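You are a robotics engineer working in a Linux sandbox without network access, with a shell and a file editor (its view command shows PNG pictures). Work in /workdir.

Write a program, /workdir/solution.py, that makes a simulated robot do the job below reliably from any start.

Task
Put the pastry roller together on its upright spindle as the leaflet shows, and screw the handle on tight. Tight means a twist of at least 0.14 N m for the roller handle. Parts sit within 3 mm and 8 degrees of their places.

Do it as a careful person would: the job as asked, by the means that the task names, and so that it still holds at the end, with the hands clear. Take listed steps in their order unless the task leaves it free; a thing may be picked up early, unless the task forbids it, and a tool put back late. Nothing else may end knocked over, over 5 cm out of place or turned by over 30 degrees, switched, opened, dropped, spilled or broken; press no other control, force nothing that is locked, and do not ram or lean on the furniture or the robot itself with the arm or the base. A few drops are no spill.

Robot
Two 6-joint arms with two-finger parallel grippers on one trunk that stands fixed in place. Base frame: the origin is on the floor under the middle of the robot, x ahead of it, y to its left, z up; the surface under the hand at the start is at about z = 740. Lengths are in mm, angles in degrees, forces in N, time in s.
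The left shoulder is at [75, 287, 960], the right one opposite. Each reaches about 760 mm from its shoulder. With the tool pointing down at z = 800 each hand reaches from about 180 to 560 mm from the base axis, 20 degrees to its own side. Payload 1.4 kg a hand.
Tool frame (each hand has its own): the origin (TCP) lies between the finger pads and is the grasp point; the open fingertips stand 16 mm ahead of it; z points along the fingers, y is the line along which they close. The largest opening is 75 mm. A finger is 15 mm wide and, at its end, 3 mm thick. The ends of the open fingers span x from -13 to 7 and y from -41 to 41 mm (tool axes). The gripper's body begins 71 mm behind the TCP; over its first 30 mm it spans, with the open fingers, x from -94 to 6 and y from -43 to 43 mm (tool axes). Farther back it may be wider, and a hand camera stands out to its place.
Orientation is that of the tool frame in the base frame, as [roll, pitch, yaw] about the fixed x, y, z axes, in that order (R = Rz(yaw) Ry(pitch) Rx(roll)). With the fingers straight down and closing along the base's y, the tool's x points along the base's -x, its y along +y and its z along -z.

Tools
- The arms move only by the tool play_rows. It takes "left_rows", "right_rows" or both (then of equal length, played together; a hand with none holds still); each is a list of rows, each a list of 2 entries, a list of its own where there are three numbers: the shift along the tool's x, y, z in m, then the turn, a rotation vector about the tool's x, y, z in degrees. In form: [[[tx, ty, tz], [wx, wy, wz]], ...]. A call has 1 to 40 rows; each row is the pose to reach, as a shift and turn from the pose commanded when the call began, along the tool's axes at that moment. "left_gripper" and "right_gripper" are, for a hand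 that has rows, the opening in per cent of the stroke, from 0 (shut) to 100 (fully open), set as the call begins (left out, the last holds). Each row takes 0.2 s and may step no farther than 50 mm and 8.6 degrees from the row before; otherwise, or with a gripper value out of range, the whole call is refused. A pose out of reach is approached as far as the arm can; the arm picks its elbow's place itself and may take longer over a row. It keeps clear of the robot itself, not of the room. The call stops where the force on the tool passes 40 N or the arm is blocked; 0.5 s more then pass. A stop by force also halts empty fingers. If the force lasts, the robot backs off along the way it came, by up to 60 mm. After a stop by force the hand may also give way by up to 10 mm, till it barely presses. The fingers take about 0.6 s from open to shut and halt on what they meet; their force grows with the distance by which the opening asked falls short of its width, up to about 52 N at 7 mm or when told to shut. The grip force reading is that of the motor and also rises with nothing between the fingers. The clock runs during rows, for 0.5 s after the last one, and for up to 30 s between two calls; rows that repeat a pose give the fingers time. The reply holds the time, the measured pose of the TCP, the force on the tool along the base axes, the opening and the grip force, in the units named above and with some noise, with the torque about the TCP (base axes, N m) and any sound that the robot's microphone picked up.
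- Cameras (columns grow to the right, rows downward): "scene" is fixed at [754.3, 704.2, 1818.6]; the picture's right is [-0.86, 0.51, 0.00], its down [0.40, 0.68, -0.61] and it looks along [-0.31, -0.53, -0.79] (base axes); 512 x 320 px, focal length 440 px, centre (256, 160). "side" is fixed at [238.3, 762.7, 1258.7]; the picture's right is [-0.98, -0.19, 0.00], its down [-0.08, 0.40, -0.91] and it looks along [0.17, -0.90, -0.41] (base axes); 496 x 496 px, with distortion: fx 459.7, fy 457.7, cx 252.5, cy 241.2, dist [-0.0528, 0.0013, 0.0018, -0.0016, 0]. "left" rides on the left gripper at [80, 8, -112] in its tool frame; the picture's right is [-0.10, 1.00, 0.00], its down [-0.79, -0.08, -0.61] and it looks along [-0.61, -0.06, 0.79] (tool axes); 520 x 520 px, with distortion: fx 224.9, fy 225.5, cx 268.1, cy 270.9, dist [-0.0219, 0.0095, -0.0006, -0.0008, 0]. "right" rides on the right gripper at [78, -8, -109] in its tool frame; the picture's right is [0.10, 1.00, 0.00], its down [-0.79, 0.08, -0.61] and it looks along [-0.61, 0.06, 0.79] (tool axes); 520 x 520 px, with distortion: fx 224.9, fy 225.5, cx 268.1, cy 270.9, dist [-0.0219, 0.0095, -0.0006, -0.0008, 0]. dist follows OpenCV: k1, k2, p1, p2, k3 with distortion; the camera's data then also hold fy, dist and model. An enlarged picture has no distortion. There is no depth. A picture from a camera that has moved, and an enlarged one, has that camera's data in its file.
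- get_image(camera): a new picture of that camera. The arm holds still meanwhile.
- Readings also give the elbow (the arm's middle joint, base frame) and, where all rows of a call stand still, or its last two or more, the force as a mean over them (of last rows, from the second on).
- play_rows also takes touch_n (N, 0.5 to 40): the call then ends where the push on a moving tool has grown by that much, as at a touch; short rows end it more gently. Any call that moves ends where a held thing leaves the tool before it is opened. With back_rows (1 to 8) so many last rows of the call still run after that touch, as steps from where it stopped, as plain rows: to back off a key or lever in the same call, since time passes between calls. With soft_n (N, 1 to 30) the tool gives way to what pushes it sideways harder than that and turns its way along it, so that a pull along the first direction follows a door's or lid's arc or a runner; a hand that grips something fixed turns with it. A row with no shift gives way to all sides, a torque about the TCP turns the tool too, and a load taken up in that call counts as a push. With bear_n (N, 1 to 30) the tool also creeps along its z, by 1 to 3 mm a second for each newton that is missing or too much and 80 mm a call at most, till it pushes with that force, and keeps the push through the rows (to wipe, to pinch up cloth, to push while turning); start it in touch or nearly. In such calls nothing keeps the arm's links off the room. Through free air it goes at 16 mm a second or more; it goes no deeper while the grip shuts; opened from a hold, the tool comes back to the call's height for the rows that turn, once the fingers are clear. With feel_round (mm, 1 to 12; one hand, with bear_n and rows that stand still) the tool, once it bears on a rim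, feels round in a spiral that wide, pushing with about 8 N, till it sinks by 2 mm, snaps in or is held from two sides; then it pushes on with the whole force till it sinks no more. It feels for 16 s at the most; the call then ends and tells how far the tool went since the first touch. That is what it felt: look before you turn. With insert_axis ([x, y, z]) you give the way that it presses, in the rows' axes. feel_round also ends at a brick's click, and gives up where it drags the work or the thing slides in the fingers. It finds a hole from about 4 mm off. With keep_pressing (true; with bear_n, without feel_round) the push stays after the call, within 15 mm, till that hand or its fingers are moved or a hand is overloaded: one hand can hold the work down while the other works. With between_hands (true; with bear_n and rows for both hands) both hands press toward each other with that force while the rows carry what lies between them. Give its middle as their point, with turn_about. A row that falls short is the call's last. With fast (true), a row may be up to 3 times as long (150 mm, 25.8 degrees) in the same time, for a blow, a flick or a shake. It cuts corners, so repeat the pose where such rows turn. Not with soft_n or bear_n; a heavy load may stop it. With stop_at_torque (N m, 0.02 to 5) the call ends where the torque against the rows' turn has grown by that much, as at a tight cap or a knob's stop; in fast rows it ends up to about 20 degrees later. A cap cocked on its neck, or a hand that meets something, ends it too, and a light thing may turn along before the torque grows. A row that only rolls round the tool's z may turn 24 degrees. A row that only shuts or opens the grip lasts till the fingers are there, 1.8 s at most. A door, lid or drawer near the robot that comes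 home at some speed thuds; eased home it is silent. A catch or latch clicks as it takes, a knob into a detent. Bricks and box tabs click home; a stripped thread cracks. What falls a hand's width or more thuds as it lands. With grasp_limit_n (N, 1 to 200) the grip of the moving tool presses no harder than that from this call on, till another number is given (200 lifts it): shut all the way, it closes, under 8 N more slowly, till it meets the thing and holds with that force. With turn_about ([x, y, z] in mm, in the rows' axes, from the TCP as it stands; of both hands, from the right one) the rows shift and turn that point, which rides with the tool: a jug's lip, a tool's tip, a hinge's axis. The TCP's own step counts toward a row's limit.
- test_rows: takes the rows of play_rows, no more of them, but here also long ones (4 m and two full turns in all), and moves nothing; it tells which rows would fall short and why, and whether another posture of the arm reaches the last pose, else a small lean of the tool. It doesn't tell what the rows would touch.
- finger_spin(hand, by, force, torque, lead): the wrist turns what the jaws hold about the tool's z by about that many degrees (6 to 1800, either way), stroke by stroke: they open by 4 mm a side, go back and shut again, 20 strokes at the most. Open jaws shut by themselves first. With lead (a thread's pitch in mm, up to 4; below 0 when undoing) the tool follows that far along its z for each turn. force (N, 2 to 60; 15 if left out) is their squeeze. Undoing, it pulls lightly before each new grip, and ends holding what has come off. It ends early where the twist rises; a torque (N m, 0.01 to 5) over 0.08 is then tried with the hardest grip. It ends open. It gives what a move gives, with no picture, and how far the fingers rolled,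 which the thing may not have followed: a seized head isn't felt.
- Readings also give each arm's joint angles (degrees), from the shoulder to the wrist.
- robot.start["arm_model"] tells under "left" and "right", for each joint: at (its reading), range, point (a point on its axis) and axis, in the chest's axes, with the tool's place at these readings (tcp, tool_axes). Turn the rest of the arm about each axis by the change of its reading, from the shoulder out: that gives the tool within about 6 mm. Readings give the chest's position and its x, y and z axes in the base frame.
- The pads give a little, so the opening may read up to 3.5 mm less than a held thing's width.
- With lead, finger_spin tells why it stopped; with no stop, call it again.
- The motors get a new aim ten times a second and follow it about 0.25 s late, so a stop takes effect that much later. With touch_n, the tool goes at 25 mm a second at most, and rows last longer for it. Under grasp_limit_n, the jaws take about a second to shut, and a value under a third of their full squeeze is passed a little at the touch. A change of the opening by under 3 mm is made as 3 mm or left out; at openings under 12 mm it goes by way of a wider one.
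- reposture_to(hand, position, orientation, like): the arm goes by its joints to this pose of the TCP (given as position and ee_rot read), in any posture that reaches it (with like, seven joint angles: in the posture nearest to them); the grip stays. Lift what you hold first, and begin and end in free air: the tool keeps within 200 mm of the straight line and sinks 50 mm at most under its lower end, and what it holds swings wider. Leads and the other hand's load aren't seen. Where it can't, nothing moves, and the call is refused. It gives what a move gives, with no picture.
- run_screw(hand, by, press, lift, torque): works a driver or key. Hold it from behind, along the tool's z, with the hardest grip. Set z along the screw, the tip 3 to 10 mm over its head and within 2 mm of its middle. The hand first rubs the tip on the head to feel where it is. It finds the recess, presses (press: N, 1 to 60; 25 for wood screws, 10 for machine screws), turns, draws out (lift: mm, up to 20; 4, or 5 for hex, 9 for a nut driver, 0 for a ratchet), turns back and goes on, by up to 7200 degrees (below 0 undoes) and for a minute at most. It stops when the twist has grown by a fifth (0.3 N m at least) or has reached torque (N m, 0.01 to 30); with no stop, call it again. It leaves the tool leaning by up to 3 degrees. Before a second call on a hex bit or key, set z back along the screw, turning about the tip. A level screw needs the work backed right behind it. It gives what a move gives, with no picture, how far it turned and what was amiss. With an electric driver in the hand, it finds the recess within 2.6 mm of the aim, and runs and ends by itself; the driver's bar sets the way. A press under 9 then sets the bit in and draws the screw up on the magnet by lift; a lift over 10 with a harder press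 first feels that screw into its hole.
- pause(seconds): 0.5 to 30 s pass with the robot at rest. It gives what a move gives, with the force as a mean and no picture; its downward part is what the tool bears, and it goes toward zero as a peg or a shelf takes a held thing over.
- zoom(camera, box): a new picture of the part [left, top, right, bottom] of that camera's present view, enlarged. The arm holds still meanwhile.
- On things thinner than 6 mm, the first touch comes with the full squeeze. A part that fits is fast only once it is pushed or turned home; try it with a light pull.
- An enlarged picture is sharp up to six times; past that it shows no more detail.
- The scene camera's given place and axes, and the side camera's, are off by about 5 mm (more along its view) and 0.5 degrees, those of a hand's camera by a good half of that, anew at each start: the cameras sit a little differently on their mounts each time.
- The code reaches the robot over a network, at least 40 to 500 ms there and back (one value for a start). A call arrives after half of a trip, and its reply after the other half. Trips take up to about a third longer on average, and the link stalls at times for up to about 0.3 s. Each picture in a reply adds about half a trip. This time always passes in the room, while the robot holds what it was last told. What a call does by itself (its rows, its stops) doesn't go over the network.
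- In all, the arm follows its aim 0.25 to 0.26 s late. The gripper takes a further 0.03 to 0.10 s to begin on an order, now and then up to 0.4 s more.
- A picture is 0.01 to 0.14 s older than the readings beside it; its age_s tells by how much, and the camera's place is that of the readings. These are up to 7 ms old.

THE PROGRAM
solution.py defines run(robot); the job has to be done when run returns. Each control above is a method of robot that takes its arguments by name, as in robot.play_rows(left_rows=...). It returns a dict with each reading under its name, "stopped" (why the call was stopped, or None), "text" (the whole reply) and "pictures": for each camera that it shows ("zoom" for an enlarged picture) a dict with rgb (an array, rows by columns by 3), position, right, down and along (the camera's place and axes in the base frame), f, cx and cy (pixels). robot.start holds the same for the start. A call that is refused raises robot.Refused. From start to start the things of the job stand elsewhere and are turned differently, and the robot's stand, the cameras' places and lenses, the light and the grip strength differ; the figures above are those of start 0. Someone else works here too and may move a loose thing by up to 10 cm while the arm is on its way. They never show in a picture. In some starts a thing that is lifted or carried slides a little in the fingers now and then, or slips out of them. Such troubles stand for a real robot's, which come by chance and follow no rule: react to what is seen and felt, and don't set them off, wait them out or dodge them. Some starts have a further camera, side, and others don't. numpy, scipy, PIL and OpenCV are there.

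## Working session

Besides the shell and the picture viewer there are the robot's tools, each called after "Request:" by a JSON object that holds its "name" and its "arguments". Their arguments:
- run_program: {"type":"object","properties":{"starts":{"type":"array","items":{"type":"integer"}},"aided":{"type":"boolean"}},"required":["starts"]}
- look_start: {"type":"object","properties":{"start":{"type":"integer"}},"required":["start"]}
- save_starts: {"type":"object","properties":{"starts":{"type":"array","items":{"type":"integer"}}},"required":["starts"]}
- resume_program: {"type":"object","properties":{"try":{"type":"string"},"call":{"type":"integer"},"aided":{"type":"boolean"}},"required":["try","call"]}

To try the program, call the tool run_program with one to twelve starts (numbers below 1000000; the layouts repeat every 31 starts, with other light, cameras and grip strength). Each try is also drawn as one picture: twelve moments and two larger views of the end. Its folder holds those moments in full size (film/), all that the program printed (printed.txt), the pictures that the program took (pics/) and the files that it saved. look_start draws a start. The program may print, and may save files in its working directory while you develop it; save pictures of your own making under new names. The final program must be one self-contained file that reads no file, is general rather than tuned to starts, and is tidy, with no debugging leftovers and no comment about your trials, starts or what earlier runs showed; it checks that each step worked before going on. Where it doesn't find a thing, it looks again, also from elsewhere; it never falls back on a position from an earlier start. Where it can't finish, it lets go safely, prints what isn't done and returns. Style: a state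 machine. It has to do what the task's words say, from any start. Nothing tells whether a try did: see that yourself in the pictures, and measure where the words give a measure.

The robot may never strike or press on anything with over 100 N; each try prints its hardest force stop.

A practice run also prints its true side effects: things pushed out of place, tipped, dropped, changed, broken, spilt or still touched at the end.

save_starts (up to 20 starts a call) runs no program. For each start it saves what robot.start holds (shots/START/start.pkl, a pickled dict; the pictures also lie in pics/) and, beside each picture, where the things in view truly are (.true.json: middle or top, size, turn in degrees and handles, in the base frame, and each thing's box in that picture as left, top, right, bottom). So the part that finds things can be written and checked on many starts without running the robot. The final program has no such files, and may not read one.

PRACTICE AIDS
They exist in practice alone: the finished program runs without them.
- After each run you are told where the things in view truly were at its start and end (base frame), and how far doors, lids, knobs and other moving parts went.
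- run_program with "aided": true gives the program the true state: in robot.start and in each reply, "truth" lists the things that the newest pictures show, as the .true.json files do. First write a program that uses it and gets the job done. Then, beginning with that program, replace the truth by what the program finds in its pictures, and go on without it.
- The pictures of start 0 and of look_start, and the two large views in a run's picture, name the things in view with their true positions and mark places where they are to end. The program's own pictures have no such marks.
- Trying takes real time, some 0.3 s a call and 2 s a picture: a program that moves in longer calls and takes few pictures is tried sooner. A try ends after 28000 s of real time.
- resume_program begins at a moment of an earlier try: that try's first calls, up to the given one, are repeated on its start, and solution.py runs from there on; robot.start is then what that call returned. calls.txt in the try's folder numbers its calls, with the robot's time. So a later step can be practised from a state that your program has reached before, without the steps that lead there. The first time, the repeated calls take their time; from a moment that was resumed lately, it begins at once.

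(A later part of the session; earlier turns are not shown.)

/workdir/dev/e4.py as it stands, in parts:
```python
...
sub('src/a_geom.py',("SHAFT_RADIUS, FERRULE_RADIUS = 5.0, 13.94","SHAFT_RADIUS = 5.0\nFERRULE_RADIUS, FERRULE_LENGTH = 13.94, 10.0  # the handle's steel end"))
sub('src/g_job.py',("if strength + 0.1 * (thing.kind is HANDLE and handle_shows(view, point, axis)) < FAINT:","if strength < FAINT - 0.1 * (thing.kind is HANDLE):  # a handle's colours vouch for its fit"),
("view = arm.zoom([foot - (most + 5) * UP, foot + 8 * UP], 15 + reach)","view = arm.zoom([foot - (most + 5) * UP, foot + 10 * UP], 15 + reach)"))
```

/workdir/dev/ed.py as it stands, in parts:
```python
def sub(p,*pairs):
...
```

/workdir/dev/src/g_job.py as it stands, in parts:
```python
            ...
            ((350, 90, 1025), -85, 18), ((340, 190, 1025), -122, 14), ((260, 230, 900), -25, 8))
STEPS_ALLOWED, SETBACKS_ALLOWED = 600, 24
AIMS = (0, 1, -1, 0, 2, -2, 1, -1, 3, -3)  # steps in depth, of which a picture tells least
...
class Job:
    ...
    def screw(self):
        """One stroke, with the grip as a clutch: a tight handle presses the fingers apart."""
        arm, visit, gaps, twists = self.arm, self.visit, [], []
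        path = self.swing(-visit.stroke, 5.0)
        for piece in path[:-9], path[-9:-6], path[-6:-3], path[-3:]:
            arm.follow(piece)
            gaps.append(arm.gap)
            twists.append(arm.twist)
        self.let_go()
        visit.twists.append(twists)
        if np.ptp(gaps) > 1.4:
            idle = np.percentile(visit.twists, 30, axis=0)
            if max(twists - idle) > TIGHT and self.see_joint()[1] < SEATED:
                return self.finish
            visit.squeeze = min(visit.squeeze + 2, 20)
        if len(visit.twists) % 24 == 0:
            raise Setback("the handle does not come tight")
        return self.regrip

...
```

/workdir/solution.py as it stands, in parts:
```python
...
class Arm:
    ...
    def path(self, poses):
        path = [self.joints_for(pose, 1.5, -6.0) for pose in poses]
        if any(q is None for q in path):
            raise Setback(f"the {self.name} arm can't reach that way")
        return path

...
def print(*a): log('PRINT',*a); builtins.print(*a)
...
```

```bash
cd /workdir/dev; cat src/b_view.py src/b_zoom.py src/d_survey.py
```

```text
# ---------------------------------------------------------------- pictures


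class View:
    """A picture with its lens and the camera's pose."""

    def __init__(self, picture, arm=None, wood=None):
        self.rgb = picture["rgb"]
        self.focal = np.array([picture["f"], picture.get("fy", picture["f"])], float)
        self.centre = np.array([picture["cx"], picture["cy"]], float)
        self.dist = np.array(picture.get("dist", np.zeros(5)), float)
        self.origin = np.array(picture["position"], float)
        self.axes = np.array([picture["right"], picture["down"], picture["along"]], float).T
        self.size = np.array(self.rgb.shape[1::-1])
        self.given, self.arm = (self.origin, self.axes), arm
        if arm:
            point, axes = arm.read
            self.given = (self.origin - point) @ axes, axes.T @ self.axes
            self.ride(arm.q)
        logs = np.log(cv2.GaussianBlur(self.rgb.astype(np.float32), (0, 0), 0.8) + 6)
        tint = np.dstack([logs[..., 0] - logs[..., 1], logs[..., 2] - logs[..., 1], logs[..., 1]])
        self.wood = wood_tint(tint) if wood is None else wood
        self.tint = tint - self.wood  # redness, blueness and lightness against the table's wood

    def ride(self, q):
        """Put a hand's camera where its arm truly holds it at joint readings q."""
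        point, axes = self.arm.pose_at(q)
        self.q, self.axes = q, axes @ self.given[1]
        self.origin = point + axes @ (self.given[0] + self.arm.mount)

    def set_errors(self, errors):
        """Mend a fixed camera's given pose by a turn and a shift."""
        self.origin, self.axes = self.given[0] + errors[3:], turn(errors[:3]) @ self.given[1]

    def pixels(self, points):
        local = (np.asarray(points, float) - self.origin) @ self.axes
        x, y = np.moveaxis(local[..., :2] / np.maximum(local[..., 2:], 1.0), -1, 0)
        k1, k2, p1, p2, k3 = self.dist
        r2 = np.minimum(x * x + y * y, 4.0)
        gain = 1 + r2 * (k1 + r2 * (k2 + r2 * k3))
        bent = np.stack([x * gain + 2 * p1 * x * y + p2 * (r2 + 2 * x * x),
                         y * gain + p1 * (r2 + 2 * y * y) + 2 * p2 * x * y], axis=-1)
        return bent * self.focal + self.centre

    def local_rays(self, pixels):
        plain = (np.asarray(pixels, float).reshape(-1, 1, 2) - self.centre) / self.focal
        plain = cv2.undistortPoints(plain, np.eye(3), self.dist)[:, 0]
        return unit(np.c_[plain, np.ones(len(plain))])

    def rays(self, pixels):
        return self.local_rays(pixels) @ self.axes.T

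    def on_level(self, pixels, z):
        """Where the rays through pixels meet the level plane at height z."""
        rays = self.rays(pixels)
        return self.origin + rays * ((z - self.origin[2]) / np.minimum(rays[:, 2:], -1e-3))

    def shows(self, pixels, margin=0):
        return np.all((pixels >= margin) & (pixels <= self.size - 1 - margin), axis=-1)

    def look_up(self, image, points):
        """The values of an image of this view at points in space; zero outside it."""
        pixels = self.pixels(points)
        at = np.clip(np.round(pixels), 0, self.size - 1).astype(int)
        return image[at[..., 1], at[..., 0]] * self.shows(pixels)

    def share(self, colour, points):
        return self.look_up(self.mask(colour), points).mean()

    def mask(self, colour):
        red, blue, light = np.moveaxis(self.tint, -1, 0)
        if colour == "red":
            return grown((red > 0.45) & (light > -2.6)) & (red > 0.3)
        if colour == "blue":
            return grown((red < -0.4) & (blue > 0.7)) & (blue > 0.42)
        if colour == "navy":
            return (red < -0.17) & (blue > 0.27) & (blue < 0.8) & (light < -0.8)
        if colour == "pale":
            bluish = grown((red < -0.33) & (blue > 0.45), 3)
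            return (red < -0.06) & (blue > 0.13) & (light > -0.8) & ~bluish
        if colour == "brass":
            return (blue < -0.45) & (red < 0.08 - 0.09 * blue) & (light > -1.4)
        if colour == "orange":
            return (blue < -0.3) & (red >= 0.08 - 0.09 * blue) & (red < 0.5) & (light > -1.6)
        wood = (abs(red) < 0.07) & (abs(blue + 0.05) < 0.17) & (light > -0.9)
        if colour == "wood":
            return wood
        # Wood in any light: its colour deepens in the shade.
        shade = np.clip(-light, 0, None)
        shaded = (abs(red - 0.12 * shade) < 0.06) & (abs(blue + 0.45 * shade) < 0.17) & (shade < 1)
        return wood | shaded


def grown(mask, by=2):
    return ndimage.binary_dilation(mask, iterations=by)


def wood_tint(tint):
    """The table's own tint in a wide picture, which takes out the camera's colour cast."""
    red, blue, light = np.moveaxis(tint, -1, 0)
    woody = (red > 0.12) & (red < 0.38) & (blue > -0.68) & (blue < -0.25) & (light > 4.2)
    if woody.sum() < 500:
        woody = light > np.median(light)
    return np.median(tint[woody], axis=0)


# ---------------------------------------------------------------- finding things


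@dataclass(eq=False)
class Thing:
    """A part somewhere: its middle and its axis (a handle's points to its steel end)."""
    kind: Kind
    point: np.ndarray
    axis: np.ndarray


def outlines(mask, least=10):
    """The convex outline of each whole blob in a mask, with the share of it that is filled."""
    mask = cv2.morphologyEx(mask.astype(np.uint8), cv2.MORPH_CLOSE, np.ones((3, 3), np.uint8))
    for contour in cv2.findContours(mask, cv2.RETR_EXTERNAL, cv2.CHAIN_APPROX_SIMPLE)[0]:
        hull = cv2.convexHull(contour)
        area = cv2.contourArea(hull)
        corners = hull[:, 0]
        if area >= least and corners.min() > 0 and np.all(corners < np.array(mask.shape[::-1]) - 1):
            yield corners.astype(float), cv2.contourArea(contour) / area


def middle_of(outline):
    moments = cv2.moments(outline[:, :2].astype(np.float32))
    if moments["m00"] < 1:
        return outline.mean(axis=0)
    return np.r_[moments["m10"] / moments["m00"], moments["m01"] / moments["m00"], outline[0, 2]]


def wood_around(view, wood, outline, gap=9.0):
    """The share of bare table on a line that runs round an outline."""
    middle = middle_of(outline)
    ways = np.array([level_direction(yaw) for yaw in range(0, 360, 12)])
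    reach = ((outline - middle) @ ways.T).max(axis=0)
    return view.look_up(wood, middle + ways * (reach[:, None] + gap)).mean()


# What of a lying ring shows in its colour: height of its middle, width, and thickness.
RING_LOOKS = {CRIMPER: (7, 49, 8), SPIKED: (8, 43, 9), LONG: (9, 22, 18), SHORT: (5, 22, 10),
              COLLAR: (7, 25, 5)}


def find_rings(view, wood):
    for kind, (height, width, thickness) in RING_LOOKS.items():
        for corners, _ in outlines(view.mask(kind.colour)):
            outline = view.on_level(corners, TABLE + height)
            middle = middle_of(outline)
            away = (middle - view.origin) * [1, 1, 0]
            stretch = np.linalg.norm(away) / (view.origin[2] - middle[2])
            across = np.ptp(outline @ np.cross(UP, unit(away))) / width
            along = np.ptp(outline @ unit(away)) / (width + thickness * stretch)
            if (stretch < 4 and 0.72 < across < 1.3 and 0.62 < along < 1.35
                    and wood_around(view, wood, outline) > 0.55):
                yield Thing(kind, np.r_[middle[:2], TABLE + kind.height / 2], UP)


def find_plates(view, wood):
    for corners, _ in outlines(view.mask("navy"), 60):
        outline = view.on_level(corners, TABLE + 6)
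        middle, sides, yaw = cv2.minAreaRect(outline[:, :2].astype(np.float32))
        if (100 < max(sides) < 150 and 65 < min(sides) < 110
                and wood_around(view, wood, outline) > 0.45):
            yield Thing(PLATE, np.r_[middle, TABLE + 4],
                        level_direction(yaw + (90 if sides[1] > sides[0] else 0)))


def handle_body(middle, axis):
    """The corners of the wooden part of a handle that lies on one of its six faces."""
    side = np.cross(UP, axis)
    six = np.radians(np.arange(0, 360, 60))
    section = HANDLE.radius * (np.outer(np.cos(six), side) + np.outer(np.sin(six), UP))
    return middle + np.r_[section - 37.5 * axis, section + 27.5 * axis]


def overlap(a, b):
    """Intersection over union of the convex hulls of two sets of pixels."""
    a, b = (cv2.convexHull(p.astype(np.float32)) for p in (a, b))
    both = cv2.intersectConvexConvex(a, b)[0]
    return both / (cv2.contourArea(a) + cv2.contourArea(b) - both + 1e-6)


def find_handles(view, wood):
    pale = cv2.blur(view.mask("pale").astype(np.float32), (3, 3))
    for corners, filled in outlines(view.mask("orange"), 40):
        outline = view.on_level(corners, TABLE + 14)
        middle = middle_of(outline)
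        if filled < 0.7 or not 45 < np.ptp(outline, axis=0).max() < 160:
            continue
        fit, yaw = max((overlap(corners, view.pixels(handle_body(
            middle + 5 * level_direction(yaw), level_direction(yaw)))), yaw)
            for yaw in range(0, 180, 5))
        if fit < 0.6 or wood_around(view, wood, outline) < 0.65:
            continue
        ends = level_direction(yaw) * [[1], [-1]]
        cap = np.array(list(product((34, 38, 42), (-7, 0, 7), (0, 6, 11))), float)
        steel = [view.look_up(pale, middle + cap @ [end, np.cross(UP, end), UP]).mean()
                 for end in ends]
        axis = ends[np.argmax(steel)]
        yield Thing(HANDLE, middle + 5 * axis, axis * max(np.ptp(steel), 0.01))


def find_things(view):
    """All that looks like a part lying on the table in a wide picture."""
    wood = view.mask("shaded wood")
    handles = list(find_handles(view, wood))
    caps = [h.point + end * 32 * unit(h.axis) for h in handles for end in (1, -1)]
    rings = [ring for ring in find_rings(view, wood)
             if ring.kind is not COLLAR or all(flat_distance(ring.point, cap) > 17 for cap in caps)]
    return [thing for thing in handles + rings + list(find_plates(view, wood))
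            if 100 < thing.point[0] < 900 and abs(thing.point[1]) < 650]


# ---------------------------------------------------------------- close looks
# A shape is an array of short pieces of edge, each five points in space.

CLEAR, FAINT = 0.56, 0.45  # the strength of a fit that needs no second try, and the least one
ALONG_PIECE = np.linspace(-0.4, 0.4, 5)
# From coarse to fine: the blur, the span searched sideways, and the share of the other reaches.
FIT_STAGES = (0.45, None, 1.0), (0.25, 0.6, 0.7), (0.14, 0.25, 0.25), (0.12, 0.08, 0.08)


def arc(frame, radius, z, middle=0.0, span=360.0):
    """An arc round a frame's z axis; its angle counts from the frame's x axis."""
    count = int(np.clip(np.radians(span) * radius / 3.5, 3, 14))
    steps = (np.arange(count)[:, None] + 0.5 + ALONG_PIECE) / count - 0.5
    angle = np.radians(middle + span * steps)
    local = np.dstack([radius * np.cos(angle), radius * np.sin(angle), np.full(angle.shape, z)])
    return frame[0] + local @ frame[1].T


def stroke(frame, a, b, count):
    steps = (np.arange(count)[:, None] + 0.5 + ALONG_PIECE) / count
    return frame[0] + (np.array(a) + steps[..., None] * np.subtract(b, a)) @ frame[1].T


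def walls(view, frame, radius, low, high, count):
    """The two lines along which a cylinder's wall turns out of sight."""
    x = radius ** 2 / max((view.origin - frame[0]) @ frame[1][:, 0], radius + 0.1)
    y = np.sqrt(radius ** 2 - x ** 2)
    return np.concatenate([stroke(frame, (x, way * y, low), (x, way * y, high), count)
                           for way in (1, -1)])


def facing(view, point, axis):
    """A frame at a point with z along an axis and x toward the camera."""
    y = unit(np.cross(axis, view.origin - point))
    return point, np.array([np.cross(y, axis), y, axis]).T


def ring_shape(view, point, axis, kind):
    """The chamfered edges of a ring's bore and of its plain, round body."""
    frame, top, radius = facing(view, point, axis), kind.height / 2, kind.hub
    parts = [arc(frame, 6.0, top), arc(frame, 5.3, top - 0.7, 180, 150),
             arc(frame, radius - 0.5, top), arc(frame, radius, top - 0.5, 0, 180)]
    if kind is SPIKED:
        parts.append(arc(frame, radius, 0.4 - top, 0, 80))
    elif kind is not CRIMPER:
        parts += [arc(frame, radius, 0.3 - top, 0, 160),
                  walls(view, frame, radius, 1 - top, top - 1, int(kind.height / 3))]
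    return np.concatenate(parts)


def collar_shape(view, top, axis):
    """The end collar, seen from about its own height."""
    frame = facing(view, top, axis)
    return np.concatenate([arc(frame, COLLAR.radius, z, 0, 170) for z in (-0.5, -8.6)]
                          + [walls(view, frame, COLLAR.radius, -8, -1, 8)])


def tip_shape(view, point, axis, stack):
    """The spindle's threaded tip, with the bare shaft or the top of the stack below it."""
    frame, top = facing(view, point, axis), top_of(stack) - TIP
    if COLLAR in stack:
        return np.concatenate([arc(frame, 3.0, 0, 0, 160), walls(view, frame, 3.7, -7.5, -2.5, 3),
                               collar_shape(view, point + top * axis, axis)])
    low = max(top + 2, -36)
    return np.concatenate([arc(frame, 3.05, 0), walls(view, frame, 3.95, -7, -2, 2),
                           arc(frame, 3.95, -8.1, 0, 120), arc(frame, SHAFT_RADIUS, -9.3, 0, 170),
                           walls(view, frame, SHAFT_RADIUS, low, -10, int(-low / 6))])


def ferrule_shape(view, foot, axis):
    """The handle's steel end; the axis points from its foot into the handle."""
    frame = facing(view, foot, axis)
    return np.concatenate([arc(frame, FERRULE_RADIUS, z, 0, 170) for z in (0.45, 9.8)]
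                          + [walls(view, frame, FERRULE_RADIUS, 1, 9, 8)])


def edges_in_sight(view, point, axis, face):
    """For a handle with one face toward face, the way to each long edge that shows and its end."""
    axes = facing(view, point, -axis)[1]
    ways = [level_direction(heading(face @ axes) + corner) for corner in range(30, 360, 60)]
    return [(axes @ way, 66 if way[0] > 0.47 else 36) for way in ways if way[0] > -0.34]


def handle_shape(view, point, axis, edges):
    """A handle's steel end and its long edges; the axis points away from the steel end."""
    frame = facing(view, point - HANDLE.height / 2 * axis, axis)
    parts = [ferrule_shape(view, frame[0], axis)]
    for way, end in edges:
        x, y = HANDLE.radius * unit((way @ frame[1])[:2])
        parts.append(stroke(frame, (x, y, 13), (x, y, end), 8))
    return np.concatenate(parts)


def finger_shape(pose, gap):
    outline = [(-14, 0, 6.5), (-5, 0, 16), (7, 0, 16), (7, 1.5, 16), (7, 4.2, 6)]
    corners = [(np.array(outline) + [0, gap / 2, 0]) * [1, way, 1] for way in (1, -1)]
    return np.concatenate([stroke(pose, a, b, count) for side in corners
                           for a, b, count in zip(side, side[1:], (2, 4, 2, 4))])


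def edge_strength(view, blur, pixels, normals):
    """How clearly, from 0 to 1, the picture has an edge along each piece."""
    image = cv2.GaussianBlur(np.sqrt(view.rgb.astype(np.float32)), (0, 0), blur)
    at = pixels.reshape(len(pixels), -1, 2).astype(np.float32)
    slope = sum(cv2.remap(cv2.Sobel(image, -1, 1 - k, k), at, None, cv2.INTER_LINEAR)
                .reshape(*pixels.shape[:3], 3) * normals[..., k, None] for k in (0, 1))
    step = np.linalg.norm(slope.mean(axis=2), axis=-1) * blur / 3.2
    return step / (step + 0.7)


def lattice(spans, halves):
    """All combinations of evenly spaced numbers, so many each side of zero up to a span."""
    steps = [span * np.arange(-half, half + 1) / max(half, 1) for span, half in zip(spans, halves)]
    return np.stack(np.meshgrid(*steps), axis=-1).reshape(-1, len(steps))


def fit_shape(view, shape, reach, distance):
    """The numbers x for which shape(x) lies best on the picture's edges, and how well it does.

    x holds a shift across, up and along the line of sight, then two turns, then any length
    of the shape's own; reach holds how far each may go.
    """
    reach, x = np.array(reach, float), np.zeros(len(reach))
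    scale = view.focal[0] / distance
    for blur, side, share in FIT_STAGES:
        pixels = view.pixels(shape(x))
        slopes = np.array([view.pixels(shape(x + one)) - pixels for one in np.eye(len(x))])
        normals = unit(np.gradient(pixels, axis=1))[..., ::-1] * [1, -1]
        blur = max(blur * scale, 0.8)
        if side is None:  # search the whole reach, without the turns
            speeds = np.linalg.norm(slopes, axis=-1).mean(axis=(1, 2))
            halves = np.round(reach * speeds / scale / 0.7)
            halves[3:5] = 0
            tries = lattice(0.9 * reach, halves)
            strength = np.concatenate([
                edge_strength(view, blur, pixels + np.tensordot(some, slopes, 1), normals)
                for some in np.array_split(tries, len(tries) // 4000 + 1)]).mean(axis=1)
        else:  # refine, with each piece moving only across itself
            spans = np.r_[side, side, share * reach[2:5], np.full(len(x[5:]), side)]
            tries = lattice(spans, [2, 2, 3, 2, 2, 2][:len(x)])
            moves = np.round(tries @ (slopes * normals).sum(axis=-1).mean(axis=-1) * 4).astype(int)
            most = abs(moves).max()
            profiles = edge_strength(view, blur, pixels + np.multiply.outer(
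                np.arange(-most, most + 1) / 4, normals), normals)
            strength = np.take_along_axis(profiles, moves + most, axis=0).mean(axis=1)
        best = np.argmax(strength - 0.002 * (((x + tries) / reach) ** 2).sum(axis=1))
        x = x + tries[best]
    return x, strength[best]


def fit_upright(view, shape, point, axis, reach):
    """Fit shape(view, point, axis, ...) near a guess: the point, axis, ... and the strength."""
    sight = unit(point - view.origin)
    across = unit(np.cross(sight, axis))
    ways = np.array([across, np.cross(across, sight), sight])
    turns = np.array([across, np.cross(across, axis)])

    def moved(x):
        return point + x[:3] @ ways, turn(x[3:5] @ turns) @ axis, *x[5:]

    x, strength = fit_shape(view, lambda x: shape(view, *moved(x)), reach,
                            np.linalg.norm(point - view.origin))
    return *moved(x), strength


def steel_offset(view, foot, axis):
    """How far beyond where it should a handle's steel gives way to wood; None if it does not."""
    frame, heights = facing(view, foot, axis), np.arange(-9, 30)
    blueness = [np.median(view.look_up(view.tint[..., 1], arc(frame, FERRULE_RADIUS, z, 0, 90)))
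                for z in heights]
    steps = np.convolve(blueness, np.sign(np.arange(-5, 6)) / 5, "valid")
    return heights[np.argmax(steps) + 5] - FERRULE_LENGTH if steps.max() > 0.45 else None


def fit_handle(view, shape, point, axis, reach, over_foot=0.0):
    """Fit a shape with the handle's steel end in it, whose two rims only colour tells apart."""
    for _ in range(2):
        fit = fit_upright(view, shape, point, axis, reach)
        point, axis = fit[:2]
        offset = steel_offset(view, point - over_foot * axis, axis)
        if offset is None:
            break
        if abs(offset) < 5:
            return fit
        point, reach = point + offset * axis, (3, 3, *reach[2:])
    return *fit[:-1], 0.0


def fit_part(view, kind, point, axis, reach, face=UP, depth=10):
    reach = reach, reach, depth, 5, 3
    if kind is not HANDLE:
        return fit_upright(view, partial(ring_shape, kind=kind), point, axis, reach)
    shape = partial(handle_shape, edges=edges_in_sight(view, point, axis, face))
    point, axis, strength = fit_handle(view, shape, point, -axis, reach, HANDLE.height / 2)
    return point, -axis, strength


def best_fit(view, kind, point, axis, reach, pivot, face=UP):
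    """Fit a part and, if that is weak, try again farther round and turned about a pivot."""
    best = fit_part(view, kind, point, axis, reach, face)
    for angle in (0, 8, -8, 16, -16, 26, -26):
        swivel = turn(angle * pivot)
        edge_on = kind is not HANDLE and angle_between(swivel @ axis, view.origin - point) > 83
        if best[2] < CLEAR and not edge_on:
            other = fit_part(view, kind, point, swivel @ axis, max(reach, 11), swivel @ face, 22)
            if other[2] > best[2] + 0.04:
                best = other
    return best


def fit_tip(view, point, reach, stack):
    reach = reach, reach, reach + 2, 0.3, 3
    return fit_upright(view, partial(tip_shape, stack=stack), point, UP, reach)


def weigh_depth(view, seen, expected, trust):
    """The point on the line of sight whose distance lies between that seen and that expected."""
    ratio = flat_distance(expected, view.origin) / flat_distance(seen, view.origin)
    share = trust + (1 - trust) * ratio
    return view.origin + share * (seen - view.origin)


def fit_joint(view, foot, reach, most):
    """The handle's foot, the gap (up to most) from it down to the collar, and the strength."""
    def shape(view, foot, axis, gap):
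        top = foot - (most / 2 + gap) * axis
        return np.concatenate([ferrule_shape(view, foot, axis), collar_shape(view, top, axis)])

    reach = reach, reach, reach + 2, 2, 3, most / 2
    foot, _, gap, strength = fit_handle(view, shape, foot, UP, reach)
    return foot, most / 2 + gap, strength


def ring_shows(view, kind, point):
    """Whether an upright ring's top or wall shows its colour; a pale ring's top must show none."""
    frame, z = facing(view, point, UP), kind.height / 2
    top = np.concatenate([arc(frame, radius, z, 0, 220) for radius in (7.5, 8.5, 9.5)])
    wall = np.concatenate([arc(frame, kind.hub, z - down, 0, 120) for down in (1.5, 3, 4.5)])
    if kind.colour == "pale":
        return all(view.share(colour, top) < 0.4 for colour in ("brass", "blue", "red"))
    return max(view.share(kind.colour, top), view.share(kind.colour, wall)) > 0.4


def fit_fingers(view, pose, gap):
    """How far the fingertips show from where they should, and the fit's strength."""
    sight = unit(pose[0] + pose[1] @ FINGERTIP - view.origin)
    ways = np.array([pose[1][:, 1], np.cross(pose[1][:, 1], sight), sight])
    x, strength = fit_shape(view, lambda x: finger_shape((pose[0] + x @ ways, pose[1]), gap),
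                            (8, 8, 16), 146.0)
    return x @ ways, strength


# ---------------------------------------------------------------- the survey

# How large errors are likely to be: an arm's joints and its TCP; a fixed camera's axes and place.
ARM_SPREAD = (0.5, 0.6, 0.6, 3.0, 2.5, 2.5, 2.5, 2.5, 2.5)
CAMERA_SPREAD = (0.5, 0.5, 0.5, 6.0, 6.0, 6.0)


class Sighting:
    """A thing seen in one view, kept as a ray so that it follows the view's corrections."""

    def __init__(self, view, thing):
        self.view, self.kind, self.axis, self.z = view, thing.kind, thing.axis, thing.point[2]
        self.ray = unit((thing.point - view.origin) @ view.axes)

    @property
    def point(self):
        ray = self.view.axes @ self.ray
        return self.view.origin + ray * (self.z - self.view.origin[2]) / min(ray[2], -0.05)

    def miss(self, point):
        """How far from this sighting a point would show, in pixels."""
        return (unit((point - self.view.origin) @ self.view.axes) - self.ray) * self.view.focal[0]


def sightings_in(views):
    return [Sighting(view, thing) for view in views for thing in find_things(view)]


def remount(views):
    """Let the views from the hands follow a change of their arms' calibration."""
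    for view in views:
        if view.arm:
            view.ride(view.q)


def rough_errors(arm, sightings):
    """The wrist errors, on a coarse grid, at which most sightings of a kind fall together."""
    seen = [s for s in sightings if s.view.arm in (arm, None)]

    def sight_lines(errors):
        arm.set_errors(errors)
        remount({s.view for s in seen})
        lines = [(s.view.origin - s.z * UP, s.view.axes @ s.ray) for s in seen]
        return np.reshape(lines, (-1, 2, 3))

    grid = np.pad(lattice([7.5, 6, 6], [5, 4, 4]), ((0, 0), (3, 3)))
    lines = sight_lines(np.zeros(9))
    lines = lines + np.tensordot(grid, [sight_lines(one) - lines for one in np.eye(9)], 1)
    origins, rays = lines[:, :, 0], lines[:, :, 1]
    places = origins - rays * origins[..., 2:] / np.minimum(rays[..., 2:], -0.05)
    score = -0.01 * (grid ** 2).sum(axis=1)
    for (i, a), (j, b) in combinations(enumerate(seen), 2):
        if a.kind is b.kind and a.view is not b.view:
            score += np.exp(-0.5 * (flat_distance(places[:, i], places[:, j]) / 16) ** 2)
    return grid[np.argmax(score)]


def gather(sightings, within):
    """Groups of sightings of one thing each, the best supported first."""
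    points = np.array([s.point for s in sightings]).reshape(-1, 3)
    kinds = np.array([s.kind.name for s in sightings])
    gaps = np.where(kinds[:, None] == kinds, flat_distance(points[:, None], points), np.inf)
    left, groups = np.ones(len(sightings), bool), []
    while left.any():
        seed = np.argmax((np.exp(-2 * (gaps / within) ** 2) * left).sum(axis=1) * left)
        members = left & (gaps[seed] < within)
        groups.append([s for s, member in zip(sightings, members) if member])
        left &= ~members
    return groups


def place_of(group):
    return np.median([s.point for s in group], axis=0)


def adjust(errors, views, groups):
    """Refine the errors of arms and fixed cameras so that all views agree on where things are."""
    groups = [group for group in groups if len(group) > 1]
    spreads = [ARM_SPREAD if isinstance(owner, Arm) else CAMERA_SPREAD for owner in errors]
    places = np.array([place_of(group) for group in groups]).reshape(-1, 3)

    def misses(x):
        *parts, flat = np.split(x, np.cumsum([len(spread) for spread in spreads]))
        for owner, part in zip(errors, parts):
            errors[owner] = part
            owner.set_errors(part)
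        remount(views)
        places[:, :2] = flat.reshape(-1, 2)
        seen = [s.miss(place) * (0.4 if s.kind in (PLATE, HANDLE) else 1.0)
                for place, group in zip(places, groups) for s in group]
        return np.r_[0.7 * np.concatenate(parts) / np.concatenate(spreads), np.ravel(seen)]

    start = np.concatenate([*errors.values(), places[:, :2].ravel()])
    misses(least_squares(misses, start, loss="soft_l1", x_scale="jac", ftol=1e-4).x)


def calibrate(arms, views):
    sightings = sightings_in(views)
    errors = {arm: rough_errors(arm, sightings) for arm in arms}
    for arm in arms:
        arm.set_errors(errors[arm])
    remount(views)
    errors.update({view: np.zeros(6) for view in views if not view.arm})
    for within in (35.0, 15.0):
        adjust(errors, views, gather(sightings_in(views), within))


def before_spindle(view, point, spindle):
    """Whether a point shows where the spindle and its stack may stand in a view."""
    shaft = spindle + np.outer(np.linspace(10, TIP - TABLE, 30), UP) - view.origin
    return np.min(np.linalg.norm(np.cross(shaft, unit(point - view.origin)), axis=1)) < 24


def thing_of(group):
    kind, axes = group[0].kind, np.array([s.axis for s in group])
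    if kind is PLATE:
        axes = axes * np.sign(axes @ axes[0])[:, None]
    return Thing(kind, place_of(group), unit(axes.sum(axis=0) + 1e-6 * axes[0]))


def shows_bare(view, thing):
    """Whether a view shows nothing but wood where a thing should be."""
    radius = 0.75 * min(thing.kind.radius, 18)
    rim = [thing.point + radius * level_direction(yaw) for yaw in range(0, 360, 30)]
    return view.share("wood", rim) > 0.8


def take_stock(views, plate=None):
    """The spindle's plate and the loose things that the views agree on, the surest first."""
    sightings = sightings_in(views)
    plates = gather([s for s in sightings if s.kind is PLATE], 25.0)
    if plate is None and plates:
        plate = thing_of(plates[0])
    if plate is None:
        return None, []
    loose = [s for s in sightings
             if s.kind is not PLATE and not before_spindle(s.view, s.point, plate.point)]
    things = []
    for group in gather(loose, 18.0):
        thing = thing_of(group)
        if (len(group) >= min(2, len(views))
                and len(group) > sum(shows_bare(view, thing) for view in views)
                and all(room_between(thing, other) > -5 for other in things + [plate])):
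            things.append(thing)
    return plate, things


def distance_to(thing, points):
    """The signed distance of points from a thing that lies on the table."""
    away = np.asarray(points, float) - thing.point
    height = abs(away[..., 2]) - (14.0 if thing.kind is HANDLE else thing.kind.height / 2)
    if thing.kind in (PLATE, HANDLE):
        length, width = (60.0, 40.0) if thing.kind is PLATE else (37.5, 15.0)
        sides = [abs(away @ thing.axis) - length, abs(away @ np.cross(UP, thing.axis)) - width]
    else:
        sides = [np.linalg.norm(away[..., :2], axis=-1) - thing.kind.radius]
    sides = np.array(sides + [height])
    return np.linalg.norm(np.maximum(sides, 0), axis=0) + np.minimum(sides.max(axis=0), 0)


def room_between(a, b):
    """The gap between two things on the table; below zero they would overlap."""
    ends = np.outer([-23, 0, 23], a.axis) if a.kind is HANDLE else np.zeros((1, 3))
    gap = distance_to(b, (a.point + ends) * [1, 1, 0] + b.point[2] * UP)
    return gap.min() - a.kind.radius
```

```bash
cd /workdir/dev; cat > /tmp/e.py <<'EOF'
import sys; sys.path.insert(0,'/workdir/dev')
from ed import sub
sub('src/g_job.py',
('STEPS_ALLOWED, SETBACKS_ALLOWED = 600, 24','STEPS_ALLOWED, SETBACKS_ALLOWED, STROKES_ALLOWED = 600, 24, 32'),
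('len(visit.twists) % 24 == 0','len(visit.twists) % STROKES_ALLOWED == 0'))
EOF
python3 /tmp/e.py && ./build.sh && python3 lint.py && cp ../solution.py solution_034.py && grep -c "truth\|pickle\|open(" ../solution.py; cd /workdir && python3 -c "import solution; print(solution.run)"; rm -rf /workdir/__pycache__
```

```text
2006 lines; [(100, 0), (104, 0), (108, 0), (110, 0)]
0
<function run at 0x7fcd436fb380>
```

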